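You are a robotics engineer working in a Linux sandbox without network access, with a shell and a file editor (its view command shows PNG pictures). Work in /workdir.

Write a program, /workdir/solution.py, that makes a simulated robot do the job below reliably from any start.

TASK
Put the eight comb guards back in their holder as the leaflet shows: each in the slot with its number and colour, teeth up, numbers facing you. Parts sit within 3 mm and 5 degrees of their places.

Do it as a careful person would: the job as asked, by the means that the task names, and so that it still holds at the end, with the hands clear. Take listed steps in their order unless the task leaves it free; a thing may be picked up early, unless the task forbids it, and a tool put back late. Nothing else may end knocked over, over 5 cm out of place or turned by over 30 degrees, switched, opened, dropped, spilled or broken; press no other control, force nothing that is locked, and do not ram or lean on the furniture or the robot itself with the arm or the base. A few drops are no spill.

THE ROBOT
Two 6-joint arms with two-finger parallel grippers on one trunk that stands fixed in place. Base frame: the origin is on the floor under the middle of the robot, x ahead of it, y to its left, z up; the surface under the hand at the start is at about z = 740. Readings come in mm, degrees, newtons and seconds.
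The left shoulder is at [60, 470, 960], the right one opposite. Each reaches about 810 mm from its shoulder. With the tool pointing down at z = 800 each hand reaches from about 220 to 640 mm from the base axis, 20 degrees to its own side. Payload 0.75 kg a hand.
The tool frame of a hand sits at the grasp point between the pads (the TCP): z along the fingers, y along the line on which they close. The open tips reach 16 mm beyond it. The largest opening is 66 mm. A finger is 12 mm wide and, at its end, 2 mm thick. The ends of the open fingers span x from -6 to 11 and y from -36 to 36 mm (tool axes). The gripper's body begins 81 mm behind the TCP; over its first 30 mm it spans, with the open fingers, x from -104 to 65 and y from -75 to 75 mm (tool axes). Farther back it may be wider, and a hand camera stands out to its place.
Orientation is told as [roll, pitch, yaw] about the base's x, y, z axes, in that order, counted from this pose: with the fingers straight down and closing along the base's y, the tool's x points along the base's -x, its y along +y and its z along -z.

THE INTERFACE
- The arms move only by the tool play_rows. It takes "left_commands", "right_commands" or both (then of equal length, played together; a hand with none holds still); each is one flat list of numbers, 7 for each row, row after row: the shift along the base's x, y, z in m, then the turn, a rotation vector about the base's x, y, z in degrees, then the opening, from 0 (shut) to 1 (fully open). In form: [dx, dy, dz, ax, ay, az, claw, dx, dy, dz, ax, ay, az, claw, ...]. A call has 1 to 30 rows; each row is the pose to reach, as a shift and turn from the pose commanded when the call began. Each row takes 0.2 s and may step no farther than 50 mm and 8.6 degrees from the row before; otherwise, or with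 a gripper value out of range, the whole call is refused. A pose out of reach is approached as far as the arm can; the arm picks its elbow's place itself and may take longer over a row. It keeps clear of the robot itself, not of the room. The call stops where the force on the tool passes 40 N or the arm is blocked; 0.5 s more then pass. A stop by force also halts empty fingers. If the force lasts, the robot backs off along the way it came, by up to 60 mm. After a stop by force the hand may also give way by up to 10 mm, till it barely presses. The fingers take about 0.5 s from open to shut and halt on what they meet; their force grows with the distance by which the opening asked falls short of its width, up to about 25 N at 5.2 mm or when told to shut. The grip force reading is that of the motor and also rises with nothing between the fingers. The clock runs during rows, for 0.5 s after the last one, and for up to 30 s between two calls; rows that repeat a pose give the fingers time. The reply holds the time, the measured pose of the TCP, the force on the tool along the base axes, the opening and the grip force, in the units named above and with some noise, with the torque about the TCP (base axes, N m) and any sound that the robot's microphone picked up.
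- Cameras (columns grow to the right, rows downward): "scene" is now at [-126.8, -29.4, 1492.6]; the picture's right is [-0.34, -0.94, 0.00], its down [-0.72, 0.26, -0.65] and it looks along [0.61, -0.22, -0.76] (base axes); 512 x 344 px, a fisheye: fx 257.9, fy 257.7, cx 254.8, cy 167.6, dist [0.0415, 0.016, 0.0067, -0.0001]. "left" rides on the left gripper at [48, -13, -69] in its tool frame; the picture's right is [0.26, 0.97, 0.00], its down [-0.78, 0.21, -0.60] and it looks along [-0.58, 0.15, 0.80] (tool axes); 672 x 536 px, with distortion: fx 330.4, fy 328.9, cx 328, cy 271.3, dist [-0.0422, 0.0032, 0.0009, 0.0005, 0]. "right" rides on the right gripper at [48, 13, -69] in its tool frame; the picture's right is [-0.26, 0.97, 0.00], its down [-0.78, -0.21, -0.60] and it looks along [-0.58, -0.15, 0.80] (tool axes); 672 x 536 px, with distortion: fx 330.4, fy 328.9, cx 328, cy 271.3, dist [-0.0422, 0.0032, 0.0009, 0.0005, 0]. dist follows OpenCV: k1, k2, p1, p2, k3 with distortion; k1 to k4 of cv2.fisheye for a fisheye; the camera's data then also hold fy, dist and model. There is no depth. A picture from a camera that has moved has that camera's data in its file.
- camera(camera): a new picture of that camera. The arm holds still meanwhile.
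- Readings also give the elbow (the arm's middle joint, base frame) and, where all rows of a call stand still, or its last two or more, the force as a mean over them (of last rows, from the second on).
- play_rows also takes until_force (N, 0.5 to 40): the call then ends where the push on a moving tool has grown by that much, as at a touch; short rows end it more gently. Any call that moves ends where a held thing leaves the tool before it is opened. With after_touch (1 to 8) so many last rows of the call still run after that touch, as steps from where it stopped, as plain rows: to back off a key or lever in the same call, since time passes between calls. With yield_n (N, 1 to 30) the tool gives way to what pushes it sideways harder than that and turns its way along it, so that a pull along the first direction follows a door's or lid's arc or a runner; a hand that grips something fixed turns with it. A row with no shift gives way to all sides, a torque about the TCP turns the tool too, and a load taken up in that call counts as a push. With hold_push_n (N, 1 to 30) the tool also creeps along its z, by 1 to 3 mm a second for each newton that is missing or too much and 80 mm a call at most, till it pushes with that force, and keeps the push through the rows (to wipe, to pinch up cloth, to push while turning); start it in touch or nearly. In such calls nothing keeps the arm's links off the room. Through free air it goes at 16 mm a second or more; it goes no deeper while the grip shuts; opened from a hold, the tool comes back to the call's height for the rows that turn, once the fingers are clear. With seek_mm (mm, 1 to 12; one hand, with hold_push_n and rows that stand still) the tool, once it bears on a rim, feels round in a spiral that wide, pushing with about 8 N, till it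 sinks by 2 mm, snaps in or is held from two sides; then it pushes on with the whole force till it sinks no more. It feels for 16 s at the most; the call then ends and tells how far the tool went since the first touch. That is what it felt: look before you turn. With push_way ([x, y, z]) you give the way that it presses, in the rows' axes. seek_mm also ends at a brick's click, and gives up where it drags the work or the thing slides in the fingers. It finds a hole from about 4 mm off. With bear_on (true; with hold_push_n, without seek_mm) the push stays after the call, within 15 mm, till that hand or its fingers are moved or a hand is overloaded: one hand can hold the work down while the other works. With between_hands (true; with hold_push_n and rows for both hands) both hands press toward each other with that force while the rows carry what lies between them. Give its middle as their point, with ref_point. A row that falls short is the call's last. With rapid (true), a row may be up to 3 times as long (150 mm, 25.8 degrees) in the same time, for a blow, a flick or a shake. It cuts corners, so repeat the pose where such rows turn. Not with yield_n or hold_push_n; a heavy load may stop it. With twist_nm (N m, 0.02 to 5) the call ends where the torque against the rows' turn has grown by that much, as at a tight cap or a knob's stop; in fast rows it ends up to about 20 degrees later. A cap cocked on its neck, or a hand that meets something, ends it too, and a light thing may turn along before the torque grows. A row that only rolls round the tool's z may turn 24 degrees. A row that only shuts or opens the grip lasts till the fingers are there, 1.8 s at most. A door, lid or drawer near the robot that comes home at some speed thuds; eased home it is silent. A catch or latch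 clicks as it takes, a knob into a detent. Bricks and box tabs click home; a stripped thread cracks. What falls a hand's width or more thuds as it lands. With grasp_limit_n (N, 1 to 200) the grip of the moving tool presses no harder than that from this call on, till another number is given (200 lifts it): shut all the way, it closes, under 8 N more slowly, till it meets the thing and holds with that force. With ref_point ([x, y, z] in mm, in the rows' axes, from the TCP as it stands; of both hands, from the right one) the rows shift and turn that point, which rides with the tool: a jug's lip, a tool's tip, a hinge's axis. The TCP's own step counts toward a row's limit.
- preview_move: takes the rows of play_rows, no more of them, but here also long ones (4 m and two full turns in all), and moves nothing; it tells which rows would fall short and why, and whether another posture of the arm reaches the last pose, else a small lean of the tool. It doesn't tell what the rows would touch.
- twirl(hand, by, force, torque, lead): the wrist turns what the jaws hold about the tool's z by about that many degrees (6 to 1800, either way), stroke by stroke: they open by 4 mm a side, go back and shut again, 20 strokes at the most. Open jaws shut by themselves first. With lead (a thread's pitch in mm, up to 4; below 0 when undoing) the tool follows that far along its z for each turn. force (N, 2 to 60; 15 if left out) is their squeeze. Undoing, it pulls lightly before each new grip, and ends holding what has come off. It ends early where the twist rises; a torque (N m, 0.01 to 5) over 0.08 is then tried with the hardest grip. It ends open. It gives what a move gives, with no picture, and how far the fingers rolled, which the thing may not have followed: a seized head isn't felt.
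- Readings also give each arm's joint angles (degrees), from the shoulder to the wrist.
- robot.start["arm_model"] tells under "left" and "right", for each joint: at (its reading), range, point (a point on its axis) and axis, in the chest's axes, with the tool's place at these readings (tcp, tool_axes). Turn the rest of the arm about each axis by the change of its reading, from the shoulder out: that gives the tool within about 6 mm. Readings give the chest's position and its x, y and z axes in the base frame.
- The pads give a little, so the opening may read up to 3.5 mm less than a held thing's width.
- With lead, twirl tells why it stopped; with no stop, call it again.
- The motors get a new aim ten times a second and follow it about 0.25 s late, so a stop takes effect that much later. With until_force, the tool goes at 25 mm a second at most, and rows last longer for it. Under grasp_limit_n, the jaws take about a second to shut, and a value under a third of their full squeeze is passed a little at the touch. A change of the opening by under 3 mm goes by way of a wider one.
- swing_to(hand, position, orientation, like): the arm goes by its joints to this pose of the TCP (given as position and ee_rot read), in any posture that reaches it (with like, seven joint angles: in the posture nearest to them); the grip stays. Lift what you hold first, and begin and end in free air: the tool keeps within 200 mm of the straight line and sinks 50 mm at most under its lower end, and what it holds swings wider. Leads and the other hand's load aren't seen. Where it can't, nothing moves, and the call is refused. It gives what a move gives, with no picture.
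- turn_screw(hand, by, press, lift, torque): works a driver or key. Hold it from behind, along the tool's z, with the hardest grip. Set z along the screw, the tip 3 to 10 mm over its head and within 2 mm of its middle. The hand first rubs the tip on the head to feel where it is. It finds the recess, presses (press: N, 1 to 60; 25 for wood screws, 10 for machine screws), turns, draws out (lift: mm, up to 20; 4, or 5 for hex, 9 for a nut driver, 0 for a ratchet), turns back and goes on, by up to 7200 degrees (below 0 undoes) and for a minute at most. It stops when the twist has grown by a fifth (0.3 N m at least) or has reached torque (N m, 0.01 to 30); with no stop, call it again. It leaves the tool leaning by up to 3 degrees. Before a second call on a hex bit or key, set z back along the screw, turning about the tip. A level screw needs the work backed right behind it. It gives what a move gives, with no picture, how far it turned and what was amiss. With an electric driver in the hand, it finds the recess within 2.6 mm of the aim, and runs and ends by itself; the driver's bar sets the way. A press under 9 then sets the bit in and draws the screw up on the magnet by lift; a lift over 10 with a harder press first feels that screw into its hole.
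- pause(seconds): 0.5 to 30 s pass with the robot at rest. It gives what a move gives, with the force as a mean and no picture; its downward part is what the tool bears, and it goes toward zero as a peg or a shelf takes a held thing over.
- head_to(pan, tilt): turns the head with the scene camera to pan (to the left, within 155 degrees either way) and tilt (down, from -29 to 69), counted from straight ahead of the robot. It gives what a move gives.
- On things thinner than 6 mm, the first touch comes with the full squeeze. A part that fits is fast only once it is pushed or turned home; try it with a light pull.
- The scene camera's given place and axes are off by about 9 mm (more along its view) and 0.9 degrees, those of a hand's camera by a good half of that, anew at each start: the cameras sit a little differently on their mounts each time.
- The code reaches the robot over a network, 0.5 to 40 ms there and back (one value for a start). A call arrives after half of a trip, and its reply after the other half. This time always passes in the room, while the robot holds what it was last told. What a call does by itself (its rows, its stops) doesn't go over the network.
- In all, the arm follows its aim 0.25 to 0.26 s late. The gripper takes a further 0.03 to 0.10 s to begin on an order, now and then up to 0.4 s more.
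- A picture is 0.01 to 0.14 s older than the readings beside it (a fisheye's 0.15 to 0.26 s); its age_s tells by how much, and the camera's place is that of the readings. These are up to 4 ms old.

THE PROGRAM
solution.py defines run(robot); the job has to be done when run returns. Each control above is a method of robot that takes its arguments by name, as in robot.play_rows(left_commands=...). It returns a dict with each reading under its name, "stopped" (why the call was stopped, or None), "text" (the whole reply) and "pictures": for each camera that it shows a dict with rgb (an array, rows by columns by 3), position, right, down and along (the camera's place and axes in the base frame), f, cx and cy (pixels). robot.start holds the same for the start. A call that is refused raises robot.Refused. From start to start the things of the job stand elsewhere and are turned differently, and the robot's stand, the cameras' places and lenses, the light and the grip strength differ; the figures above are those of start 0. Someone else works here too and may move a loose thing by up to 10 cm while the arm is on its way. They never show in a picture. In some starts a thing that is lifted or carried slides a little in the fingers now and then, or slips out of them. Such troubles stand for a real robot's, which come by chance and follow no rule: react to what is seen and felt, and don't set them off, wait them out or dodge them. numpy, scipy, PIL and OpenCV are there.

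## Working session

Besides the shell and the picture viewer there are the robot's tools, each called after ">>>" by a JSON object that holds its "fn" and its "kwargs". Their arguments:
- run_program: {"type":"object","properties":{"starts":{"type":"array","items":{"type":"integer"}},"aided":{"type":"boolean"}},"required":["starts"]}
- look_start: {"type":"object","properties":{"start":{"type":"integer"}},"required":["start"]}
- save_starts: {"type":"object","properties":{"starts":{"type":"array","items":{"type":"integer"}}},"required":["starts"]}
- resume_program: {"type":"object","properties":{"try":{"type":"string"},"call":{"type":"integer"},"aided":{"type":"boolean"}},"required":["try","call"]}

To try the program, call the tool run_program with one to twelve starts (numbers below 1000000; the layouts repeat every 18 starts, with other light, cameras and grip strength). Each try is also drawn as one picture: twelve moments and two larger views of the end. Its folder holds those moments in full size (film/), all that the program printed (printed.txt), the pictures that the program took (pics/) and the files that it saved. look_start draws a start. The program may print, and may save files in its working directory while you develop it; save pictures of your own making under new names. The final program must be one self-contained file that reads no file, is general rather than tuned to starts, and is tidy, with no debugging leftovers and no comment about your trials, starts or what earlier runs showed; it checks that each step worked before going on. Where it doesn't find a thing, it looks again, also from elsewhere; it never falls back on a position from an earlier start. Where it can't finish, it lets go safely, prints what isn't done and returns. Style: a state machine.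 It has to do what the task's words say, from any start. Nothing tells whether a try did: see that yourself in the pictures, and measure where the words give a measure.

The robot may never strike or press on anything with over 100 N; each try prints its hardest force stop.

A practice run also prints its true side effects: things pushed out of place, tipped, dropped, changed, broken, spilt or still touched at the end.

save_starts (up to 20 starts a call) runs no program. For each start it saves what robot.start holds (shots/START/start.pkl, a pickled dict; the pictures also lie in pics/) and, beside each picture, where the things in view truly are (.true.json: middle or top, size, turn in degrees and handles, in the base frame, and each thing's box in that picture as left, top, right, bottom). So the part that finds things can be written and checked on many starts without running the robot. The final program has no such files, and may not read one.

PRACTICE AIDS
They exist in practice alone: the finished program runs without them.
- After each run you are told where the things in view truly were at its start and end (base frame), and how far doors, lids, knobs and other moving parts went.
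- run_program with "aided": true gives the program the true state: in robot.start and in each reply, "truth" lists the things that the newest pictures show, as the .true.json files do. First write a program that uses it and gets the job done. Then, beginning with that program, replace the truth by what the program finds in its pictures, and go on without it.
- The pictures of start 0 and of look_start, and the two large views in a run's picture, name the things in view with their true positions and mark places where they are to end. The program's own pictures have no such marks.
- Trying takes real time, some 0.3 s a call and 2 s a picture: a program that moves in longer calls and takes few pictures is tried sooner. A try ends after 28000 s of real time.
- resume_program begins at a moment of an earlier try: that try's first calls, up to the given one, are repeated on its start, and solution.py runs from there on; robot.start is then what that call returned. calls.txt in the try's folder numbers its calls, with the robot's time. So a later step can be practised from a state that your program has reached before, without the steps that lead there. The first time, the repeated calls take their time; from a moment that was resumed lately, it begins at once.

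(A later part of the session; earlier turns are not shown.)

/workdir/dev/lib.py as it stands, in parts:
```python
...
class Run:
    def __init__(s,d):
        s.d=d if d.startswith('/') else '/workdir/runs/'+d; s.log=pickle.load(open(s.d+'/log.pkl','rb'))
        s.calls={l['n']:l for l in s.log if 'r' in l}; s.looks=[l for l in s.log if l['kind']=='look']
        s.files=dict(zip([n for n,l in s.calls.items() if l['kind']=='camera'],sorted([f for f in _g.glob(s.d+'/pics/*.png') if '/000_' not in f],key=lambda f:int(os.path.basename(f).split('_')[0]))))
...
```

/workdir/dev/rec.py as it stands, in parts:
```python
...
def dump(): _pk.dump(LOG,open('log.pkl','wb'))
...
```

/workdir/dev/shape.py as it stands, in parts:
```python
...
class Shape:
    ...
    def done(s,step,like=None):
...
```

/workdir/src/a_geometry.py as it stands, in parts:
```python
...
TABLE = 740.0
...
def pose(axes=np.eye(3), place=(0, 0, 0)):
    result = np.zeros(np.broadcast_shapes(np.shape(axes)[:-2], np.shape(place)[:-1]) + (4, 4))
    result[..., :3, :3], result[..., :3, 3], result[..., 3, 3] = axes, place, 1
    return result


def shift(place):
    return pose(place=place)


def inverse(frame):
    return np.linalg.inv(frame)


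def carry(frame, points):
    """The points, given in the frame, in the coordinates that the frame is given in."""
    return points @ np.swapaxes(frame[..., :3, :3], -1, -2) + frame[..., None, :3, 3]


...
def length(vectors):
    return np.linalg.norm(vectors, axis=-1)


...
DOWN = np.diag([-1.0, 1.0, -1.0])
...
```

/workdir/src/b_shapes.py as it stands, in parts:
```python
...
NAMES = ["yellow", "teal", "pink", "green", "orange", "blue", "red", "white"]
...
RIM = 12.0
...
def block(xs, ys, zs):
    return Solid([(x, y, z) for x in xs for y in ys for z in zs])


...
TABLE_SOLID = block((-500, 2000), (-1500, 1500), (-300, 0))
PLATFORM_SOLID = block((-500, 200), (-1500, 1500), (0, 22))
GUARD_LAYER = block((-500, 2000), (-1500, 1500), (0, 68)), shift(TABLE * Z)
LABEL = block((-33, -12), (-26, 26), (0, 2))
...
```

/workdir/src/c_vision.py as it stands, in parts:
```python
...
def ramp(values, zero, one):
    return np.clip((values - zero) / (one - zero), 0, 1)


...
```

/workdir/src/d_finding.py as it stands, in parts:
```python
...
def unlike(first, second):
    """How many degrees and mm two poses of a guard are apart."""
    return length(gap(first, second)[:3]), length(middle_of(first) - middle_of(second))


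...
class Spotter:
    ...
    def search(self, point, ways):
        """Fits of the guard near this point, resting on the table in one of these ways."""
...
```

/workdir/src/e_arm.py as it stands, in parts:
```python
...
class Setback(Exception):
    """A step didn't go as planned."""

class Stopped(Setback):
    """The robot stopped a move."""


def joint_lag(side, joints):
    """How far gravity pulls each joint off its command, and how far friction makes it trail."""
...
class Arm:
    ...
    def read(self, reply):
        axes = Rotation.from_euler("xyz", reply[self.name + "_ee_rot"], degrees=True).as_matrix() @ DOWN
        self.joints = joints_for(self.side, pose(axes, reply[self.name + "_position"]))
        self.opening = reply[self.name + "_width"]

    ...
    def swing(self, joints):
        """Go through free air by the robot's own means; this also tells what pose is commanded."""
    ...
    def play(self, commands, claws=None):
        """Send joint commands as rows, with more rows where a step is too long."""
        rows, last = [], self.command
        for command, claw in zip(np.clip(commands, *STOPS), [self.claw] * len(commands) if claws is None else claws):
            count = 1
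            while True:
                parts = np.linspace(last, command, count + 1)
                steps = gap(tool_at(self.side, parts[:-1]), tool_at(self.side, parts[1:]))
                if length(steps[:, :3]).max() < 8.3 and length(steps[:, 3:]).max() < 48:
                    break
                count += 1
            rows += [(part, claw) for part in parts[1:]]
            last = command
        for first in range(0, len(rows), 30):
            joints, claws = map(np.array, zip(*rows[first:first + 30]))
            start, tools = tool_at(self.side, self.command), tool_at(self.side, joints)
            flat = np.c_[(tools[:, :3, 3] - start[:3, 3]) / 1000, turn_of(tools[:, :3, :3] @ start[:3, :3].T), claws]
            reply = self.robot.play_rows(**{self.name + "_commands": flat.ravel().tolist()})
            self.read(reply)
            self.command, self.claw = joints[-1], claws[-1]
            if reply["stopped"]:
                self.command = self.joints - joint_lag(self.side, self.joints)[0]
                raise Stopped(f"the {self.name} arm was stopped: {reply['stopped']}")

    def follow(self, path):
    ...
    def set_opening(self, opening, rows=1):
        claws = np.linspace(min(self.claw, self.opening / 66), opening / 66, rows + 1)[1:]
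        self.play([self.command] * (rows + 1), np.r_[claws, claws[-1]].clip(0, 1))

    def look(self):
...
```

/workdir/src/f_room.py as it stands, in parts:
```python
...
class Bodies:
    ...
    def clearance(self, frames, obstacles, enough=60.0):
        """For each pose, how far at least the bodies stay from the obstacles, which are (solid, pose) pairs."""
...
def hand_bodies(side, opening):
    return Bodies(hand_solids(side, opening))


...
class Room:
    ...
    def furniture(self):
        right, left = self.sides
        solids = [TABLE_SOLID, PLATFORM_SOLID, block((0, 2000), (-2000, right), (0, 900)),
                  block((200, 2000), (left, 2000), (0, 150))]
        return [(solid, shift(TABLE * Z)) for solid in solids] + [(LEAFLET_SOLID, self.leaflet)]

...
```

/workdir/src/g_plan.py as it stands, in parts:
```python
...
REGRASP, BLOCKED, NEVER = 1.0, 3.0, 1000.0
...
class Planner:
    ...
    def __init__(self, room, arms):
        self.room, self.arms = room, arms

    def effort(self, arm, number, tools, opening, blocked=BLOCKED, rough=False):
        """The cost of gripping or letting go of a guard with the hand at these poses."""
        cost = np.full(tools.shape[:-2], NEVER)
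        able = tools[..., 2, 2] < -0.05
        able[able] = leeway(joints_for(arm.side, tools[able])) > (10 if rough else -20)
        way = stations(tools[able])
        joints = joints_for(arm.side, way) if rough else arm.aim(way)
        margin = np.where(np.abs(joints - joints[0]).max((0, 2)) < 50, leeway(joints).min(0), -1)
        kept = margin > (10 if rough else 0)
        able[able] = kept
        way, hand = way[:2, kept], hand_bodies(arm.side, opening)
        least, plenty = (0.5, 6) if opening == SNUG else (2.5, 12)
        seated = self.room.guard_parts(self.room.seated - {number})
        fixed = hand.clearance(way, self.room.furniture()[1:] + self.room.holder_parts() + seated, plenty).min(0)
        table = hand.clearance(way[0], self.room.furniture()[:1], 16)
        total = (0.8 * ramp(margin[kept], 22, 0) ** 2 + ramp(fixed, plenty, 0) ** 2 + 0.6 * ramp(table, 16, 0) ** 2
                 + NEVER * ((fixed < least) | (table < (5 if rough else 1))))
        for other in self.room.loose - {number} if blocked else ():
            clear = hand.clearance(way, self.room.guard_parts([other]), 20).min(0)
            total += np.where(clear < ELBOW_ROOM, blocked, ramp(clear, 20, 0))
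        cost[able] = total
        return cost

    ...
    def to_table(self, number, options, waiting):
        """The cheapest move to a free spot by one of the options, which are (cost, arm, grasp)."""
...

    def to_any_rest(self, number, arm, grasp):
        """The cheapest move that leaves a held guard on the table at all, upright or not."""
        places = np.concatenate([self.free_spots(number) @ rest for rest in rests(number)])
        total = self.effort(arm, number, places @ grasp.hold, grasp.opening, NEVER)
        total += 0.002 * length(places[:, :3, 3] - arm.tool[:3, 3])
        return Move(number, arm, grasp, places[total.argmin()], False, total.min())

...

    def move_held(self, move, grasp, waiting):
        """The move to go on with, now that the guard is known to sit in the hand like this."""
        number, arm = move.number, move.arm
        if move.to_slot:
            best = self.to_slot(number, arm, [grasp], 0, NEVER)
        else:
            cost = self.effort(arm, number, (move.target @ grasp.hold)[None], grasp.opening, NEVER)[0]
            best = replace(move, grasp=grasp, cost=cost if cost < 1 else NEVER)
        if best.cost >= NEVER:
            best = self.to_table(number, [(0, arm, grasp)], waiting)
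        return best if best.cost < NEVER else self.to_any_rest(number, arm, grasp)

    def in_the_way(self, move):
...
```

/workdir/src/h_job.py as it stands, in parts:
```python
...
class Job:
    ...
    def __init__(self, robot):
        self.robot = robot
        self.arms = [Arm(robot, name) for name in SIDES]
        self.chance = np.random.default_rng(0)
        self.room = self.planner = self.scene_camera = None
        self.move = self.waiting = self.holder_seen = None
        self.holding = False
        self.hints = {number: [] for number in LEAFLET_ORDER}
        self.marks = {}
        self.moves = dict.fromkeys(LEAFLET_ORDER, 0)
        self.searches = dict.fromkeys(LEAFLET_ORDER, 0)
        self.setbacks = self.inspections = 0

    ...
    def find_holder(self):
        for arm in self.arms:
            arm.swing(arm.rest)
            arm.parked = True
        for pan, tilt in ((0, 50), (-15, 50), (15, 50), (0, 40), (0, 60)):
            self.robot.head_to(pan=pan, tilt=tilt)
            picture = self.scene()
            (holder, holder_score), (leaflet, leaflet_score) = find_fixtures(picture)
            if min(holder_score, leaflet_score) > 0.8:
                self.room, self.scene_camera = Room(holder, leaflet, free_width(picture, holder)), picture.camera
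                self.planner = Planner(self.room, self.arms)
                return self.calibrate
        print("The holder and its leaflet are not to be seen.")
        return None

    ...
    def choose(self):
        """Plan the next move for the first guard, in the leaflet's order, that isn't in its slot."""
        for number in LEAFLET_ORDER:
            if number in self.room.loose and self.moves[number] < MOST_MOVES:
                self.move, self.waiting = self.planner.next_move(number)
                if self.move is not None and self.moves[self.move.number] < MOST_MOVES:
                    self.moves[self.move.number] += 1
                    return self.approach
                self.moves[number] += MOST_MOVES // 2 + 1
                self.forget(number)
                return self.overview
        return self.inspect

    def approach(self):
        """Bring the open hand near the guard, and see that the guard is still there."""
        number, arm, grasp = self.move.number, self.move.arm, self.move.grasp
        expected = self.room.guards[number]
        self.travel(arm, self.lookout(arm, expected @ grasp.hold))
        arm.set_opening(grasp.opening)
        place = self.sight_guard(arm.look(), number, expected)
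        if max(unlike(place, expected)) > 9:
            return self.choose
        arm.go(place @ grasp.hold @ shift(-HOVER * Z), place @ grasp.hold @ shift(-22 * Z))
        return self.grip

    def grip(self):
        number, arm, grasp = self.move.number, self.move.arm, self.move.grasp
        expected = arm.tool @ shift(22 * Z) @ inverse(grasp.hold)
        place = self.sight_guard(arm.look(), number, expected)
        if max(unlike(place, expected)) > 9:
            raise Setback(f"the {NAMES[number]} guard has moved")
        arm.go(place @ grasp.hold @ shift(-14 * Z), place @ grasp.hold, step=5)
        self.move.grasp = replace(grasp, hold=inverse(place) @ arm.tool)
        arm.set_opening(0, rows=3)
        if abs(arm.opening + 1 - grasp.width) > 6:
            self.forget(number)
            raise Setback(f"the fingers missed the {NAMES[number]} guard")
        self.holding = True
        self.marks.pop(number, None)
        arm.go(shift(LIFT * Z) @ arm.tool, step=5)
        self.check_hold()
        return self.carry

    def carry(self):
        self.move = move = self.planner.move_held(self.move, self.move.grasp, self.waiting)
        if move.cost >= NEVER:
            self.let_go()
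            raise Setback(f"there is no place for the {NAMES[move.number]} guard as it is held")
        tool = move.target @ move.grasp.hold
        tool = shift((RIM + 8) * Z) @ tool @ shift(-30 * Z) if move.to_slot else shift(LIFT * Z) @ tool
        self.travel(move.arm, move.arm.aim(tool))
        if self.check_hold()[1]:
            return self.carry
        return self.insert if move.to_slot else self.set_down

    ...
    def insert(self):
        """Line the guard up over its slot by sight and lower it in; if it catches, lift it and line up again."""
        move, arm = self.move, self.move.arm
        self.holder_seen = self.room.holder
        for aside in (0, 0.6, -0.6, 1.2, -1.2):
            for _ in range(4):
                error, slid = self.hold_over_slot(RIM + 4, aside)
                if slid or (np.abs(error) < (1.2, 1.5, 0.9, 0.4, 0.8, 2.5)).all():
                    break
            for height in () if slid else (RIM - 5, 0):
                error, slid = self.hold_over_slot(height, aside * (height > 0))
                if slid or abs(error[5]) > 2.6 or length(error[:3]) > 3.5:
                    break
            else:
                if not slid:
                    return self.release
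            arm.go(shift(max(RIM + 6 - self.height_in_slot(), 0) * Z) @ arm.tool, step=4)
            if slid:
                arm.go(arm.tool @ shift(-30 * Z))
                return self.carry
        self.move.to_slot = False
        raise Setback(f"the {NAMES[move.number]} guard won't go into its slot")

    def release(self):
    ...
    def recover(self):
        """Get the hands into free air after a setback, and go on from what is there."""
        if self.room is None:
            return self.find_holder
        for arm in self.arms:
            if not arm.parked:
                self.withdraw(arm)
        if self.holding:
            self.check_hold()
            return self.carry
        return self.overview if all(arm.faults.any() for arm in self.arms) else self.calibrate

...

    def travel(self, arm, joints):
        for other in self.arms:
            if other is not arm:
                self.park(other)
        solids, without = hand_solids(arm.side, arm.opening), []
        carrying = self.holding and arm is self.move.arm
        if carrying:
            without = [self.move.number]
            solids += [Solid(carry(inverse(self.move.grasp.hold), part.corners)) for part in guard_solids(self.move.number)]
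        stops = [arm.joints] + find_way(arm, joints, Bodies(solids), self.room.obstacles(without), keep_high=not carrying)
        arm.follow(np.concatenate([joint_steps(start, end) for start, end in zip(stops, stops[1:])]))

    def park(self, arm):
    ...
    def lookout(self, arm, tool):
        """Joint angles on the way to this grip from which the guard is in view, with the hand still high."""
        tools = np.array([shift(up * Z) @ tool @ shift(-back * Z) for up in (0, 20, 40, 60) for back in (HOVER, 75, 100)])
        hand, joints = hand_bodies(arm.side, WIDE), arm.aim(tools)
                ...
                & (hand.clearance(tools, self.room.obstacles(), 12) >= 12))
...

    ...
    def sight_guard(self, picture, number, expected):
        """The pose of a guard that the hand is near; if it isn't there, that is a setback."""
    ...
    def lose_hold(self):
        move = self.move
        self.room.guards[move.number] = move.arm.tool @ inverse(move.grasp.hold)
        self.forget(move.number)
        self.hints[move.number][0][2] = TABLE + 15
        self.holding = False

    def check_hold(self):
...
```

```bash
cd /workdir && export OMP_NUM_THREADS=1 OPENBLAS_NUM_THREADS=1 && cat > tmp/s1.py <<'E'
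import sys,re; sys.path.insert(0,'dev')
from lib import *
from collections import Counter
D=pickle.load(open('runs/018_start0/scan.pkl','rb'))
print(Counter(re.sub(r'[\d.]+(, )?','',t[3])[:150] for t in D).most_common(12))
B=[]
for side,tools,claw,text in D:
    m=re.search(r"\(row (\d+): the arm would meet the robot's body; short by ([\d.]+) mm and ([\d.]+)",text)
    if m and int(m[1])>1:
        T=shift(float(m[2])*X)@tools[int(m[1])-1]; B.append((side,T,claw,float(m[2])))
print(len(B))
pickle.dump(B,open('tmp/B.pkl','wb'))
plat=[(PLATFORM_SOLID,shift(TABLE*Z))]
c=np.array([hand_bodies(s,62).clearance(T[None],plat,200)[0] for s,T,_,_ in B]); print(np.percentile(c,[0,5,25,50,75,95,100]))
for k in np.argsort(-c)[:25]:
    s,T,cl,sh=B[k]; print(s,'%.0f'%c[k],T[:3,3].round(0),'z',T[:3,2],'x',T[:3,0],cl,sh)
E
python3 tmp/s1.py
```

```text
[("right hand would fall short: row  (row : the arm would meet the robot's body; short by  mm and  degrees; no clear posture reaches the last pose from h", 253), ("left hand would fall short: row  (row : the arm would meet the robot's body; short by  mm and  degrees; no clear posture reaches the last pose from he", 244), ('every row is in reach', 21), ('left hand would fall short: row  (row : joint  at its end ( is at the shoulder); short by  mm and  degrees; no clear posture reaches the last pose fro', 1), ('right hand would fall short: row  (row : joint  at its end ( is at the shoulder); short by  mm and  degrees; no clear posture reaches the last pose fr', 1)]
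497
[-39.37 -13.31   8.81  27.62  44.69  62.92  73.99]
-1 74 [ 294. -437.  828.] z [ 0.36 -0.13 -0.92] x [ 0.87 -0.31  0.39] 0.94 4.0
1 70 [186. 255. 849.] z [ 0.02  0.   -1.  ] x [0.99 0.15 0.02] 0.94 6.0
-1 69 [ 190. -238.  849.] z [ 0.01  0.01 -1.  ] x [ 0.97 -0.24  0.01] 0.94 10.0
1 69 [279. 434. 848.] z [ 0.35  0.09 -0.93] x [0.9  0.24 0.36] 0.94 9.0
-1 69 [ 306. -388.  832.] z [ 0.6  -0.08 -0.8 ] x [ 0.79 -0.1   0.6 ] 0.94 6.0
1 68 [262. 412. 846.] z [ 0.42  0.14 -0.9 ] x [0.85 0.29 0.44] 0.94 12.0
1 68 [201. 124. 849.] z [ 0.39 -0.25 -0.89] x [-0.74  0.48 -0.47] 0.6 11.0
-1 67 [ 211. -155.  848.] z [ 0.17 -0.23 -0.96] x [-0.56  0.78 -0.29] 0.6 11.0
1 66 [215. 196. 847.] z [-0.01 -0.36 -0.93] x [ 0.02  0.93 -0.36] 0.6 5.0
-1 66 [ 190. -120.  843.] z [ 0.6  -0.17 -0.78] x [ 0.75 -0.24  0.62] 0.94 10.0
-1 66 [ 205. -183.  849.] z [ 0.37  0.23 -0.9 ] x [-0.67 -0.6  -0.43] 0.94 5.0
-1 66 [ 219. -444.  846.] z [ 0.08 -0.01 -1.  ] x [-0.9   0.42 -0.08] 0.94 9.0
1 65 [203. 333. 846.] z [ 0.32  0.17 -0.93] x [-0.82 -0.45 -0.36] 0.6 13.0
-1 65 [ 218. -358.  844.] z [ 0.52 -0.03 -0.85] x [ 0.85 -0.12  0.52] 0.94 8.0
1 65 [195. 109. 845.] z [ 0.17  0.04 -0.99] x [-0.96 -0.21 -0.17] 0.6 5.0
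-1 65 [ 209. -122.  848.] z [ 0.28  0.23 -0.93] x [-0.62 -0.7  -0.36] 0.94 9.0
-1 65 [188.  -6. 844.] z [ 0.25  0.06 -0.97] x [0.94 0.22 0.25] 0.6 8.0
-1 65 [217.  -8. 844.] z [ 0.03  0.11 -0.99] x [-0.29 -0.95 -0.11] 0.6 7.0
1 65 [191. 326. 843.] z [ 0.43  0.13 -0.9 ] x [0.86 0.25 0.45] 0.6 11.0
-1 64 [ 187. -165.  844.] z [ 0.08  0.05 -1.  ] x [0.99 0.15 0.08] 0.94 7.0
1 64 [216. 121. 846.] z [-0.03 -0.25 -0.97] x [-0.    0.97 -0.25] 0.6 6.0
1 64 [191. 335. 843.] z [ 0.21  0.06 -0.97] x [0.94 0.27 0.22] 0.94 11.0
1 64 [185. 106. 843.] z [ 0.21  0.01 -0.98] x [0.98 0.06 0.21] 0.94 5.0
1 63 [208. 291. 848.] z [ 0.18 -0.09 -0.98] x [0.67 0.74 0.06] 0.94 8.0
-1 63 [ 209. -190.  842.] z [ 0.24 -0.24 -0.94] x [ 0.67 -0.66  0.34] 0.6 9.0
```

```bash
cd /workdir && export OMP_NUM_THREADS=1 OPENBLAS_NUM_THREADS=1 && cat > tmp/s2.py <<'E'
import sys,re; sys.path.insert(0,'dev')
from lib import *
B=pickle.load(open('tmp/B.pkl','rb'))
T=np.array([b[1] for b in B]); S=np.array([b[0] for b in B])
mid=np.abs(T[:,1,3])<250
def boxd(P,X0,Z0):
    d=np.stack([P[...,0]-X0,P[...,2]-Z0],-1); return length(d.clip(0))+d.max(-1).clip(max=0)
def model(p,T):
    X0,Z0=p[:2]; c=p[2:].reshape(-1,4)
    return (boxd(carry(T,c[:,:3]),X0,Z0)-c[:,3]).min(1)
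rng=np.random.default_rng(0)
for K in (2,3,4,6):
    best=None
    for it in range(12):
        p0=np.r_[200,762,np.c_[rng.normal(0,25,(K,2)),rng.uniform(-160,0,K),np.full(K,60)].ravel()]
        r=least_squares(lambda p:np.r_[model(p,T[mid]),(p[:2]-(200,762))*.02],p0,loss='soft_l1',f_scale=2,max_nfev=200)
        if best is None or r.cost<best.cost: best=r
    e=model(best.x,T); print(K,best.x[:2],np.percentile(e[mid],[0,5,25,50,75,95,100]),np.percentile(e[~mid],[0,5,50,95,100])); print(best.x[2:].reshape(-1,4))
E
python3 tmp/s2.py
```

```text
2 [225.9 851.9] [-33.36 -20.27  -6.84   0.01   5.58  13.64  27.97] [-27.97 -17.86   2.35  21.19  49.21]
[[   6.12   -2.63  -16.07   -0.13]
 [ -22.7    -0.58 -101.02   32.99]]
3 [259.96 882.66] [-32.31 -14.91  -5.4   -0.06   4.43  11.84  30.22] [-27.58 -15.69   1.78  26.62  43.82]
[[ -30.64   -0.44 -109.58   -8.48]
 [   1.15   -4.25    6.1   -45.58]
 [  10.74   -0.08  -50.11  -22.85]]
4 [146.91 809.16] [-31.96 -10.23  -2.98  -0.04   3.8   10.88  25.42] [-23.83  -6.77   2.32  31.74  56.  ]
[[   2.37  -15.31 -104.86   96.76]
 [   1.27  -33.42  -21.77   62.42]
 [-104.06    0.13 -112.35   50.21]
 [   0.85   39.89  -41.11   67.25]]
6 [154.08 822.11] [-12.82  -5.69  -1.97   0.02   2.    10.11  24.07] [-16.13  -4.99   1.61  32.06  58.04]
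[[  62.17   11.16  -82.53   27.78]
 [   0.55   42.22  -46.05   55.48]
 [-103.38    0.69 -116.67   39.49]
 [   0.51  -40.88  -57.52   58.25]
 [   2.17    0.27 -162.9    64.  ]
 [   1.88  -33.61   -9.11   42.4 ]]
```

```bash
cd /workdir && export OMP_NUM_THREADS=1 OPENBLAS_NUM_THREADS=1 && cat > tmp/s3.py <<'E'
import sys,re; sys.path.insert(0,'dev')
from lib import *
B=pickle.load(open('tmp/B.pkl','rb'))
T=np.array([b[1] for b in B]); S=np.array([b[0] for b in B])
mid=np.abs(T[:,1,3])<300
res=[]
for X0 in range(170,250,10):
    for Z0 in range(40,130,10):
        k=[(block((-500,X0),(-1500,1500),(-100,Z0)),shift(TABLE*Z))]
        c=np.zeros(len(T))
        for s in (1,-1): c[S==s]=hand_bodies(s,62).clearance(T[S==s],k,200)
        res.append((np.ptp(np.percentile(c[mid],[15,100])),X0,Z0,np.percentile(c[mid],[0,5,25,50,75,95,100]).round(0),np.percentile(c[~mid],[50,95,100]).round(0),c))
res.sort(key=lambda r:r[0])
for r in res[:10]: print(r[1:5])
c=res[0][5]
for lo in range(-150,450,50):
    m=(T[:,1,3]*S>=lo)&(T[:,1,3]*S<lo+50); print(lo,np.percentile(c[m],[0,25,50,75,100]).round(0))
for k in np.argsort(-c)[:14]:
    s,t,cl,sh=B[k]; print(s,'%.0f'%c[k],t[:3,3].round(0),'z',t[:3,2],'x',t[:3,0],'wrist',(t[:3,3]-200*t[:3,2]).round(0))
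E
python3 tmp/s3.py
```

```text
(180, 90, array([-54., -32., -20., -14.,  -9.,  -3.,   2.]), array([-9., 23., 44.]))
(190, 100, array([-65., -42., -30., -24., -19., -13.,  -8.]), array([-19.,  13.,  34.]))
(200, 110, array([-77., -52., -41., -34., -29., -23., -18.]), array([-30.,   3.,  24.]))
(210, 120, array([-88., -62., -51., -44., -39., -33., -28.]), array([-40.,  -7.,  14.]))
(170, 80, array([-44., -22., -10.,  -4.,   1.,   8.,  14.]), array([ 1., 33., 54.]))
(170, 90, array([-53., -24., -14.,  -9.,  -2.,   3.,  10.]), array([-2., 28., 48.]))
(180, 100, array([-63., -34., -24., -19., -13.,  -7.,   0.]), array([-12.,  18.,  38.]))
(190, 110, array([-73., -45., -34., -29., -23., -18., -10.]), array([-23.,   8.,  28.]))
(200, 120, array([-83., -56., -44., -39., -33., -28., -20.]), array([-33.,  -2.,  18.]))
(170, 100, array([-62., -32., -18., -12.,  -6.,  -0.,  10.]), array([-5., 18., 41.]))
-150 [-42. -32. -28. -19.  -6.]
-100 [-53. -28. -22. -11.  -5.]
-50 [-30. -20. -14.  -9.   1.]
0 [-50. -17. -14. -11.   1.]
50 [-49. -23. -18. -10.  -1.]
100 [-52. -19. -12.  -8.  -0.]
150 [-53. -17. -13.  -6.  -1.]
200 [-30. -19. -11.  -9.   1.]
250 [-54. -19. -16.  -9.   2.]
300 [-33. -17. -13.  -6.  -3.]
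350 [-27. -14. -11.  -5.   1.]
400 [-22.  -9.  -4.  10.  44.]
1 44 [279. 434. 848.] z [ 0.35  0.09 -0.93] x [0.9  0.24 0.36] wrist [ 209.  415. 1035.]
-1 34 [ 295. -426.  824.] z [ 0.32 -0.06 -0.95] x [ 0.93 -0.17  0.33] wrist [ 231. -415. 1013.]
1 33 [282. 443. 820.] z [ 0.23  0.14 -0.96] x [0.93 0.27 0.26] wrist [ 235.  415. 1012.]
-1 29 [ 294. -437.  828.] z [ 0.36 -0.13 -0.92] x [ 0.87 -0.31  0.39] wrist [ 221. -411. 1012.]
1 28 [276. 419. 805.] z [ 0.16  0.03 -0.99] x [0.97 0.2  0.17] wrist [ 244.  413. 1003.]
-1 23 [ 274. -427.  793.] z [ 0.12 -0.04 -0.99] x [ 0.94 -0.31  0.13] wrist [ 250. -419.  991.]
1 22 [262. 412. 846.] z [ 0.42  0.14 -0.9 ] x [0.85 0.29 0.44] wrist [ 179.  384. 1026.]
1 18 [274. 441. 778.] z [ 0.07  0.03 -1.  ] x [0.92 0.38 0.07] wrist [261. 436. 977.]
1 16 [249. 437. 803.] z [ 0.04  0.02 -1.  ] x [0.88 0.46 0.05] wrist [ 240.  433. 1003.]
-1 11 [ 219. -444.  846.] z [ 0.08 -0.01 -1.  ] x [-0.9   0.42 -0.08] wrist [ 203. -442. 1045.]
1 9 [242. 422. 832.] z [ 0.29 -0.36 -0.89] x [-0.95 -0.19 -0.24] wrist [ 183.  494. 1009.]
-1 9 [ 252. -447.  817.] z [ 0.17  0.04 -0.98] x [ 0.79 -0.6   0.11] wrist [ 218. -455. 1014.]
1 7 [227. 407. 842.] z [ 0.16  0.12 -0.98] x [0.77 0.6  0.2 ] wrist [ 196.  382. 1038.]
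-1 3 [ 239. -443.  825.] z [ 0.05  0.1  -0.99] x [ 0.12 -0.99 -0.09] wrist [ 229. -462. 1024.]
```

```bash
cd /workdir && export OMP_NUM_THREADS=1 OPENBLAS_NUM_THREADS=1 && python3 - <<'E'
import re
def sub(f,a,b,c=1):
    s=open(f).read(); assert s.count(a)>=1,(f,a); open(f,'w').write(s.replace(a,b) if c==0 else s.replace(a,b,c))
sub('src/b_shapes.py','PLATFORM_SOLID = block((-500, 200), (-1500, 1500), (0, 22))\n',
'''# The robot's platform and the posts of its arms, with the room that the robot leaves around them.
ROBOT_SOLIDS = [block((-500, 188), (-1500, 1500), (0, 98)), block((-500, 205), (-1500, 1500), (0, 22)),
                block((0, 150), (385, 555), (0, 230)), block((0, 150), (-555, -385), (0, 230))]
''')
sub('src/f_room.py','''        solids = [TABLE_SOLID, PLATFORM_SOLID, block((0, 2000), (-2000, right), (0, 900)),''','''        solids = [TABLE_SOLID, *ROBOT_SOLIDS, block((0, 2000), (-2000, right), (0, 900)),''')
sub('src/e_arm.py','''            if reply["stopped"]:
                self.command = self.joints - joint_lag(self.side, self.joints)[0]
                raise Stopped(f"the {self.name} arm was stopped: {reply['stopped']}")
''','''            if reply["stopped"] or "out of reach" in reply["text"]:
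                self.command = self.joints - joint_lag(self.side, self.joints)[0]
                raise Setback(f"the {self.name} arm didn't get there: {reply['stopped'] or 'out of reach'}")
''')
sub('src/e_arm.py','''class Stopped(Setback):
    """The robot stopped a move."""


''','')
sub('src/g_plan.py','''        self.room, self.arms = room, arms

''','''        self.room, self.arms = room, arms
        self.shunned = []

''')
sub('src/g_plan.py','''        cost[able] = total
''','''        for other, tool in self.shunned:
            apart = length(way[0, :, :3, 3] - tool[:3, 3]) + length(way[0, :, :3, :3] - tool[:3, :3]).max(1) * 100
            total += 1.2 * ramp(apart, 50, 10) * (other is arm)
        cost[able] = total
''')
sub('src/g_plan.py','''    def to_any_rest(self, number, arm, grasp):
        """The cheapest move that leaves a held guard on the table at all, upright or not."""
''','''    def put_away(self, number, arm, grasp, waiting):
        """The cheapest move that leaves a held guard on the table, upright if that can be done."""
        best = self.to_table(number, [(0, arm, grasp)], waiting)
        if best.cost < NEVER:
            return best
''')
sub('src/g_plan.py','''        if best.cost >= NEVER:
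            best = self.to_table(number, [(0, arm, grasp)], waiting)
        return best if best.cost < NEVER else self.to_any_rest(number, arm, grasp)
''','''        return best if best.cost < NEVER else self.put_away(number, arm, grasp, waiting)
''')
sub('src/g_plan.py','''    def move_held(self, move, grasp, waiting):
        """The move to go on with, now that the guard is known to sit in the hand like this."""
        number, arm = move.number, move.arm
''','''    def move_held(self, move, waiting):
        """The move to go on with, now that it is known how the guard sits in the hand."""
        number, arm, grasp = move.number, move.arm, move.grasp
''')
sub('src/g_plan.py','best = replace(move, grasp=grasp, cost=cost if cost < 1 else NEVER)','best = replace(move, cost=cost if cost < 1 else NEVER)')
J='src/h_job.py'
sub(J,'self.move = self.waiting = self.holder_seen = None','self.move = self.waiting = self.goal = self.guard_seen = self.holder_seen = None')
sub(J,'''        self.travel(arm, self.lookout(arm, expected @ grasp.hold))
        arm.set_opening(grasp.opening)
        place = self.sight_guard(arm.look(), number, expected)
''','''        self.goal = arm, expected @ grasp.hold
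        self.travel(arm, self.lookout(arm, expected @ grasp.hold))
        arm.set_opening(grasp.opening)
        self.guard_seen = place = self.sight_guard(arm.look(), number, expected)
''')
sub(J,'''        expected = arm.tool @ shift(22 * Z) @ inverse(grasp.hold)
        place = self.sight_guard(arm.look(), number, expected)
        if max(unlike(place, expected)) > 9:
''','''        place = self.sight_guard(arm.look(), number, self.guard_seen)
        if max(unlike(place, self.guard_seen)) > 9:
''')
sub(J,'self.planner.move_held(self.move, self.move.grasp, self.waiting)','self.planner.move_held(self.move, self.waiting)')
sub(J,'''        tool = move.target @ move.grasp.hold
        tool = shift((RIM + 8)''','''        tool = move.target @ move.grasp.hold
        self.goal = move.arm, tool
        tool = shift((RIM + 8)''')
sub(J,'''        self.move.to_slot = False
        raise Setback(f"the {NAMES[move.number]} guard won't go into its slot")
''','''        self.move = self.planner.put_away(move.number, arm, move.grasp, self.waiting)
        raise Setback(f"the {NAMES[move.number]} guard won't go into its slot")
''')
sub(J,'''        self.holding = False
        self.room.guards[move.number] = self.room.slot''','''        self.holding, self.goal = False, None
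        self.room.guards[move.number] = self.room.slot''')
sub(J,'''            return self.find_holder
        for arm in self.arms:
''','''            return self.find_holder
        if self.goal is not None:
            self.planner.shunned.append(self.goal)
            self.goal = None
        for arm in self.arms:
''')
sub(J,'''    def travel(self, arm, joints):
        for other in self.arms:
            if other is not arm:
                self.park(other)
        solids''','''    def travel(self, arm, joints):
        """Take this arm to these joint angles; only one arm is out at a time."""
        for other in self.arms:
            if other is not arm:
                self.park(other)
        self.steer(arm, joints)

    def steer(self, arm, joints):
        solids''')
sub(J,'''            arm.parked = True
            try:
                self.travel(arm, arm.rest)
            finally:
                arm.parked = False
            arm.swing(arm.rest)
''','''            self.steer(arm, arm.rest)
            arm.swing(arm.rest)
''')
sub(J,'''        self.hints[move.number][0][2] = TABLE + 15
        self.holding = False
''','''        self.hints[move.number][0][2] = TABLE + 15
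        self.holding, self.goal = False, None
''')
E
cat > tmp/s4.py <<'E'
import sys,re; sys.path.insert(0,'dev')
from lib import *
B=pickle.load(open('tmp/B.pkl','rb'))
c=np.array([hand_bodies(s,62).clearance(T[None],[(k,shift(TABLE*Z)) for k in ROBOT_SOLIDS],200)[0] for s,T,_,_ in B]); print(np.percentile(c,[0,5,25,50,75,95,100]))
for s in (1,-1): print(hand_bodies(s,66).clearance(pose(DOWN,(250,470*s,1050))[None],[(k,shift(TABLE*Z)) for k in ROBOT_SOLIDS],200))
R=Run('016_start0'); print([n for n,c in R.calls.items() if 'out of reach' in c['r']['text']])
from collections import Counter
print(Counter(k for c in R.calls.values() for k in c['r']).most_common()[20:])
E
python3 tmp/s4.py
cat > tmp/t.py <<'E'
"""compact trace: t.py RUNPREFIX [from to]"""
import sys,glob,re
for d in sorted(glob.glob('/workdir/runs/'+sys.argv[1]+'*')):
    L=open(d+'/trace.txt').read().splitlines()
    if len(sys.argv)>2:
        for l in L:
            if int(sys.argv[2])<=int(l.split()[0])<=int(sys.argv[3]): print(l[:125])
        continue
    print('#',d.split('/')[-1]); out=[]; overs=0
    for l in L:
        w=l.split()
        if w[1]=='==': out.append('%s:%s'%(w[0],' '.join(x for x in w[4:-1] if x!='o62').replace('left','L').replace('right','R')) if w[3]=='approach' else w[0]+':'+w[3])
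        elif w[1]=='!!': out.append('\n   !!%s %s'%(w[0],' '.join(w[2:])[:110]))
        elif w[1]=='forget': out.append('forget '+w[2])
        elif w[1]=='over': overs+=1
        elif w[1]=='insert':
            if overs>6: out.append('(%d overs)'%overs)
            overs=0
        elif w[1]=='anyhow': out.append('anyhow %s %s'%(w[3],w[4]))
        elif w[1]=='track' and float(w[4].split('/')[0])<.5 and w[3] not in('yellow','teal','pink'): out.append('low%s %s'%(w[0],w[4]))
    print(' | '.join(out))
E
python3 tmp/t.py 016; sh dev/mk.sh dev/log.py
```

```text
[-62.07 -38.75 -27.97 -21.68 -16.76 -10.51  -0.8 ]
[105.08]
[105.08]
[130, 148, 166, 184, 199]
[('chest position', 333), ('chest axes', 333), ('head pan, tilt', 333), ("left joints allow a turn about the tool's z of", 181), ('taken', 161), ("right joints allow a turn about the tool's z of", 101), ('left_mean force', 72), ('right_mean force', 72), ('left hand out of reach, approached as far as the arm can', 5)]
# 016_start0
forget teal | 77:orange L W30@38u >SLOT [0.2] | 103:blue R W0@38o >(310,-80) [1.3] | 125:blue L W50@45u >SLOT [0.2] | low131 0.30/605 | 
   !!131 grip Setback('the blue guard has moved') | 140:blue L W50@45u >SLOT [0.2] | 144:blue L W50@45u >SLOT [0.2] | low149 0.30/607 | 
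   !!149 grip Setback('the blue guard has moved') | 158:blue L W50@45u >SLOT [0.2] | 162:blue L W50@45u >SLOT [0.2] | low167 0.30/607 | 
   !!167 grip Setback('the blue guard has moved') | 176:blue L W50@45u >SLOT [0.2] | 180:blue L W50@45u >SLOT [0.2] | low185 0.30/608 | forget blue | 
   !!185 grip Setback("the blue guard isn't where it was") | 194:blue L W50@45u >SLOT [0.2] | low200 0.29/607 | forget blue | 
   !!200 grip Setback("the blue guard isn't where it was") | 209:red L W0@38o >(410,320) [1.6] | 232:red L W60@38u >SLOT [0.5] | 266:white R W30@38u >SLOT [0.5] | 296:yellow R W30@38u >(410,0) [1.1] | 319:yellow L W30@38u >SLOT [0.0] | 349:teal L W-10@38u >(410,80) [1.0] | 372:teal L W55@38u >SLOT [0.0] | 404:pink R W40@38u >SLOT [0.3] | 433:green L W-20@38o >(410,0) [1.2] | 456:green R W55@38u >SLOT [0.1] | 488:inspect
```

>>> {"fn": "run_program", "kwargs": {"starts": [36,37,38,39,40,41]}}

```text
start 36: the program ran to its end; ended at 948 s after 471 calls; force stops 0; side effects: none; picture: runs/019_start36/film.png
truly, at the start (base frame, mm): yellow comb guard middle [574.0, -305.0, 766.0], turned -16.0 degrees; teal comb guard middle [456.0, 78.0, 767.0], turned 6.0 degrees; pink comb guard middle [314.0, -321.0, 768.0], turned -149.0 degrees; green comb guard middle [582.0, 391.0, 769.0], turned 17.0 degrees; orange comb guard middle [620.0, 301.0, 770.0], turned -90.0 degrees; blue comb guard middle [488.0, -177.0, 771.0], turned -101.0 degrees; red comb guard middle [455.0, 407.0, 772.0], turned 67.0 degrees; white comb guard middle [385.0, 53.0, 773.0], turned -36.0 degrees; comb guard leaflet middle [768.0, 72.0, 873.0], turned -95.0 degrees
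truly, at the end (base frame, mm): yellow comb guard middle [522.0, 120.0, 780.0], turned -90.0 degrees; teal comb guard middle [522.0, 60.0, 781.0], turned -90.0 degrees; pink comb guard middle [522.0, 0.0, 782.0], turned -90.0 degrees; green comb guard middle [524.0, -60.0, 783.0], turned -90.0 degrees; orange comb guard middle [590.0, 120.0, 804.0], turned -90.0 degrees; blue comb guard middle [591.0, 60.0, 805.0], turned -90.0 degrees; red comb guard middle [593.0, 0.0, 806.0], turned -90.0 degrees; white comb guard middle [595.0, -60.0, 807.0], turned -90.0 degrees
All eight guards are in the holder.
cpu 103

start 37: the program ran to its end; ended at 1066 s after 504 calls; force stops 0; side effects: none; picture: runs/019_start37/film.png
truly, at the start (base frame, mm): yellow comb guard middle [373.0, -71.0, 766.0], turned -57.0 degrees; teal comb guard middle [423.0, 54.0, 767.0], turned 57.0 degrees; pink comb guard middle [548.0, -338.0, 768.0], turned 120.0 degrees; green comb guard middle [628.0, 266.0, 769.0], turned -56.0 degrees; orange comb guard middle [728.0, 285.0, 770.0], turned -123.0 degrees; blue comb guard middle [417.0, 154.0, 771.0], turned -75.0 degrees; red comb guard middle [293.0, 113.0, 772.0], turned -154.0 degrees; white comb guard middle [509.0, -188.0, 773.0], turned 88.0 degrees
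truly, at the end (base frame, mm): yellow comb guard middle [522.0, 120.0, 780.0], turned -90.0 degrees; teal comb guard middle [522.0, 60.0, 781.0], turned -90.0 degrees; pink comb guard middle [522.0, 0.0, 782.0], turned -90.0 degrees; green comb guard middle [523.0, -60.0, 783.0], turned -90.0 degrees; orange comb guard middle [590.0, 120.0, 804.0], turned -90.0 degrees; blue comb guard middle [592.0, 60.0, 805.0], turned -90.0 degrees; red comb guard middle [593.0, 0.0, 806.0], turned -90.0 degrees; white comb guard middle [595.0, -60.0, 807.0], turned -89.0 degrees
grip: the white guard isn't where it was
All eight guards are in the holder.
cpu 158

start 38: the program ran to its end; ended at 953 s after 451 calls; force stops 0; side effects: none; picture: runs/019_start38/film.png
truly, at the start (base frame, mm): yellow comb guard middle [468.0, -244.0, 766.0], turned 106.0 degrees; teal comb guard middle [426.0, 15.0, 767.0], turned -156.0 degrees; pink comb guard middle [701.0, -266.0, 768.0], turned -5.0 degrees; green comb guard middle [598.0, 289.0, 769.0], turned 65.0 degrees; orange comb guard middle [450.0, 340.0, 770.0], turned 107.0 degrees; blue comb guard middle [347.0, -193.0, 771.0], turned 108.0 degrees; red comb guard middle [400.0, 137.0, 772.0], turned -33.0 degrees; white comb guard middle [362.0, -396.0, 773.0], turned 88.0 degrees
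truly, at the end (base frame, mm): yellow comb guard middle [522.0, 121.0, 780.0], turned -90.0 degrees; teal comb guard middle [522.0, 61.0, 781.0], turned -90.0 degrees; pink comb guard middle [522.0, 0.0, 782.0], turned -90.0 degrees; green comb guard middle [523.0, -60.0, 783.0], turned -90.0 degrees; orange comb guard middle [590.0, 120.0, 804.0], turned -90.0 degrees; blue comb guard middle [592.0, 60.0, 805.0], turned -90.0 degrees; red comb guard middle [593.0, 1.0, 806.0], turned -90.0 degrees; white comb guard middle [595.0, -60.0, 807.0], turned -90.0 degrees
All eight guards are in the holder.
cpu 126

start 39: the program ran to its end; ended at 837 s after 393 calls; force stops 0; side effects: none; picture: runs/019_start39/film.png
truly, at the start (base frame, mm): yellow comb guard middle [556.0, -159.0, 766.0], turned 80.0 degrees; teal comb guard middle [270.0, 197.0, 767.0], turned 104.0 degrees; pink comb guard middle [359.0, -94.0, 768.0], turned 52.0 degrees; green comb guard middle [412.0, 68.0, 769.0], turned 165.0 degrees; orange comb guard middle [497.0, 329.0, 770.0], turned 142.0 degrees; blue comb guard middle [656.0, -158.0, 771.0], turned 97.0 degrees; red comb guard middle [430.0, -43.0, 772.0], turned 151.0 degrees; white comb guard middle [416.0, -258.0, 773.0], turned -172.0 degrees
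truly, at the end (base frame, mm): yellow comb guard middle [522.0, 120.0, 780.0], turned -90.0 degrees; teal comb guard middle [522.0, 60.0, 781.0], turned -90.0 degrees; pink comb guard middle [522.0, 0.0, 782.0], turned -90.0 degrees; green comb guard middle [523.0, -60.0, 783.0], turned -90.0 degrees; orange comb guard middle [590.0, 120.0, 804.0], turned -90.0 degrees; blue comb guard middle [592.0, 60.0, 805.0], turned -90.0 degrees; red comb guard middle [594.0, 0.0, 806.0], turned -90.0 degrees; white comb guard middle [595.0, -60.0, 807.0], turned -90.0 degrees
All eight guards are in the holder.
cpu 88

start 40: the program ran to its end; ended at 1306 s after 484 calls; force stops 0; side effects: none; picture: runs/019_start40/film.png
truly, at the start (base frame, mm): yellow comb guard middle [463.0, -299.0, 766.0], turned 144.0 degrees; teal comb guard middle [384.0, -147.0, 767.0], turned 40.0 degrees; pink comb guard middle [434.0, 38.0, 768.0], turned 27.0 degrees; green comb guard middle [587.0, 138.0, 769.0], turned -89.0 degrees; orange comb guard middle [440.0, 169.0, 770.0], turned 34.0 degrees; blue comb guard middle [541.0, -482.0, 771.0], turned 124.0 degrees; red comb guard middle [449.0, 102.0, 772.0], turned 149.0 degrees; white comb guard middle [492.0, -353.0, 773.0], turned 168.0 degrees
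truly, at the end (base frame, mm): yellow comb guard middle [522.0, 20.0, 780.0], turned -90.0 degrees; teal comb guard middle [522.0, -40.0, 781.0], turned -89.0 degrees; pink comb guard middle [522.0, -100.0, 782.0], turned -90.0 degrees; green comb guard middle [523.0, -160.0, 783.0], turned -90.0 degrees; orange comb guard middle [590.0, 20.0, 804.0], turned -90.0 degrees; blue comb guard middle [592.0, -40.0, 805.0], turned -90.0 degrees; red comb guard middle [594.0, -100.0, 806.0], turned -90.0 degrees; white comb guard middle [492.0, -353.0, 773.0], turned 168.0 degrees
Not in the holder: white
cpu 396

start 41: the program ran to its end; ended at 866 s after 415 calls; force stops 0; side effects: none; picture: runs/019_start41/film.png
truly, at the start (base frame, mm): yellow comb guard middle [298.0, -195.0, 766.0], turned -140.0 degrees; teal comb guard middle [416.0, -12.0, 767.0], turned -137.0 degrees; pink comb guard middle [430.0, -276.0, 768.0], turned 157.0 degrees; green comb guard middle [640.0, 218.0, 769.0], turned -7.0 degrees; orange comb guard middle [557.0, 284.0, 770.0], turned -22.0 degrees; blue comb guard middle [651.0, 51.0, 771.0], turned -104.0 degrees; red comb guard middle [436.0, 163.0, 772.0], turned -110.0 degrees; white comb guard middle [420.0, -205.0, 773.0], turned 106.0 degrees
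truly, at the end (base frame, mm): yellow comb guard middle [522.0, 120.0, 780.0], turned -90.0 degrees; teal comb guard middle [522.0, 60.0, 781.0], turned -90.0 degrees; pink comb guard middle [522.0, 0.0, 782.0], turned -90.0 degrees; green comb guard middle [523.0, -60.0, 783.0], turned -90.0 degrees; orange comb guard middle [590.0, 120.0, 804.0], turned -90.0 degrees; blue comb guard middle [591.0, 60.0, 805.0], turned -90.0 degrees; red comb guard middle [594.0, 0.0, 806.0], turned -90.0 degrees; white comb guard middle [595.0, -60.0, 807.0], turned -89.0 degrees
All eight guards are in the holder.
cpu 111
```

```bash
cd /workdir && python3 tmp/t.py 019_start37; python3 tmp/t.py 019_start40; grep -n white runs/019_start40/trace.txt | cut -c1-120 | head -40
```

```text
# 019_start37
anyhow white 0.72 | 84:orange L W38@50u >SLOT [0.8] | forget white | anyhow white 0.67 | 118:blue L W30@52u >SLOT [0.8] | 149:red L W-10@38o >(310,80) [1.6] | 173:red R W50@38u >SLOT [0.6] | (11 overs) | forget white | 216:overview | 220:white R W-20@38o >(410,-160) [1.2] | 243:white R W60@38u >SLOT [0.2] | forget white | 
   !!249 grip Setback("the white guard isn't where it was") | 260:white R W30@38u >SLOT [0.4] | 291:yellow R W0@38o >(360,-80) [1.0] | 315:yellow L W30@38u >SLOT [0.0] | 342:teal L W-20@38u >(360,80) [1.1] | 366:teal L W55@38u >SLOT [0.0] | 396:pink R W-10@38u >(410,-320) [1.2] | 418:pink R W50@38u >SLOT [0.2] | 443:green L W30@38o >(410,0) [1.3] | 466:green R W55@38u >SLOT [0.1] | 498:inspect
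# 019_start40
anyhow white 0.67 | 85:orange L W-10@38u >(410,240) [1.3] | forget white | 113:orange L W55@38u >SLOT [0.3] | (13 overs) | forget white | 171:blue R W30@38u >SLOT [1.1] | forget white | anyhow white 0.73 | 212:red L W0@38o >(310,80) [1.2] | 235:red R W60@38u >SLOT [0.1] | forget white | 263:overview | anyhow white 0.53 | anyhow white 0.76 | forget white | 272:overview | 283:yellow R W30@38u >SLOT [1.2] | forget white | anyhow white 0.72 | 321:teal R W50@38u >SLOT [0.0] | forget white | 364:pink R W32@46u >SLOT [0.9] | forget white | anyhow white 0.77 | 402:green L W30@38o >(410,0) [1.2] | forget white | anyhow white 0.74 | 433:green R W55@38u >SLOT [0.1] | (8 overs) | forget white | anyhow white 0.77 | 478:inspect
9: 62    fits_at 62 white 0.00 lead -0.25 423.4 173.5 758.6 up -0.0 -1.0 0.0 4.3s
11: 66    fits_at 66 white 0.26 lead 0.02 514.7 -456.0 761.8 up -0.0 1.0 0.0 4.2s
14: 68    fits_at 68 white 0.57 lead 0.21 492.5 -346.0 763.7 up -0.0 0.0 1.0 4.8s
16: 70    fits_at 70 white 0.63 lead 0.09 492.3 -346.9 764.6 up -0.0 0.0 1.0 4.0s
19: 74    fits_at 74 white 0.00 lead -0.12 391.1 53.7 762.4 up -0.0 1.0 0.0 4.5s
21: 76    fits_at 76 white 0.32 lead 0.06 556.6 -6.3 759.3 up 0.0 -1.0 -0.0 3.7s
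23: 81    fits_at 81 white 0.25 lead 0.01 718.7 45.0 747.2 up 1.0 -0.0 -0.0 4.3s
24: 83    fits_at 83 white 0.31 lead 0.06 716.0 38.1 747.5 up 1.0 -0.0 0.0 3.9s
25: 85    fits_at 85 white 0.43 lead 0.10 699.5 41.2 762.9 up 0.0 -1.0 -0.0 3.9s
26: 85    anyhow 85 white 0.67 686.9 -13.0 769.0 0.7 -0.7 -0.4 20s
40:109   forget white
42:111    fits_at 111 white 0.54 lead 0.10 492.5 -346.3 763.5 up 0.0 0.0 1.0 4.3s
43:113    fits_at 113 white 0.64 lead 0.32 492.7 -346.7 763.9 up -0.0 0.0 1.0 4.1s
97:165   forget white
99:167    fits_at 167 white 0.57 lead 0.29 691.4 99.6 766.5 up -0.0 -0.0 1.0 3.6s
100:169    fits_at 169 white 0.23 lead 0.00 720.7 183.4 762.3 up 0.0 1.0 -0.0 3.4s
101:171    fits_at 171 white 0.33 lead 0.06 713.0 149.4 754.9 up -1.0 0.0 0.2 4.2s
134:206   forget white
136:208    fits_at 208 white 0.24 lead 0.00 699.1 41.5 764.4 up -0.0 -1.0 -0.0 4.3s
137:210    fits_at 210 white 0.26 lead 0.01 717.6 45.1 748.0 up 1.0 -0.0 -0.0 4.4s
138:212    fits_at 212 white 0.27 lead 0.01 702.3 81.9 759.5 up 0.0 1.0 0.0 4.4s
139:212    anyhow 212 white 0.73 693.9 73.4 796.1 0.2 -0.8 -0.6 18s
177:263   forget white
180:267    fits_at 267 white 0.28 lead 0.06 718.2 40.8 744.9 up 1.0 -0.0 0.0 4.0s
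181:269    fits_at 269 white 0.30 lead 0.01 732.3 67.3 761.5 up -0.0 1.0 -0.0 4.0s
182:272    fits_at 272 white 0.24 lead 0.02 697.8 119.2 760.4 up 0.0 -1.0 0.0 4.3s
183:272    anyhow 269 white 0.53 695.2 30.3 759.7 -0.6 -0.7 0.3 19s
184:272    anyhow 267 white 0.76 702.4 47.2 745.7 -0.2 -0.8 0.5 17s
186:272   forget white
189:279    fits_at 279 white 0.53 lead 0.15 492.0 -345.6 763.9 up -0.0 0.0 1.0 4.3s
190:281    fits_at 281 white 0.53 lead 0.20 492.4 -346.4 763.4 up -0.0 0.0 1.0 4.2s
191:283    fits_at 283 white 0.73 lead 0.42 492.3 -346.3 764.0 up -0.0 0.0 1.0 1.0s
226:314   forget white
228:317    fits_at 317 white 0.25 lead 0.00 705.0 161.5 759.6 up -0.0 -1.0 0.0 4.4s
229:319    fits_at 319 white 0.26 lead 0.02 705.3 104.7 763.3 up -0.0 -1.0 -0.0 3.7s
230:321    fits_at 321 white 0.38 lead 0.03 699.9 110.4 761.2 up 0.0 1.0 -0.0 3.9s
231:321    anyhow 321 white 0.72 680.4 143.1 767.8 0.4 0.7 -0.5 18s
266:358   forget white
268:360    fits_at 360 white 0.55 lead 0.21 496.1 -347.6 764.0 up -0.0 0.0 1.0 4.4s
269:362    fits_at 362 white 0.42 lead 0.06 487.2 -365.5 765.7 up -0.0 0.0 1.0 4.2s
```

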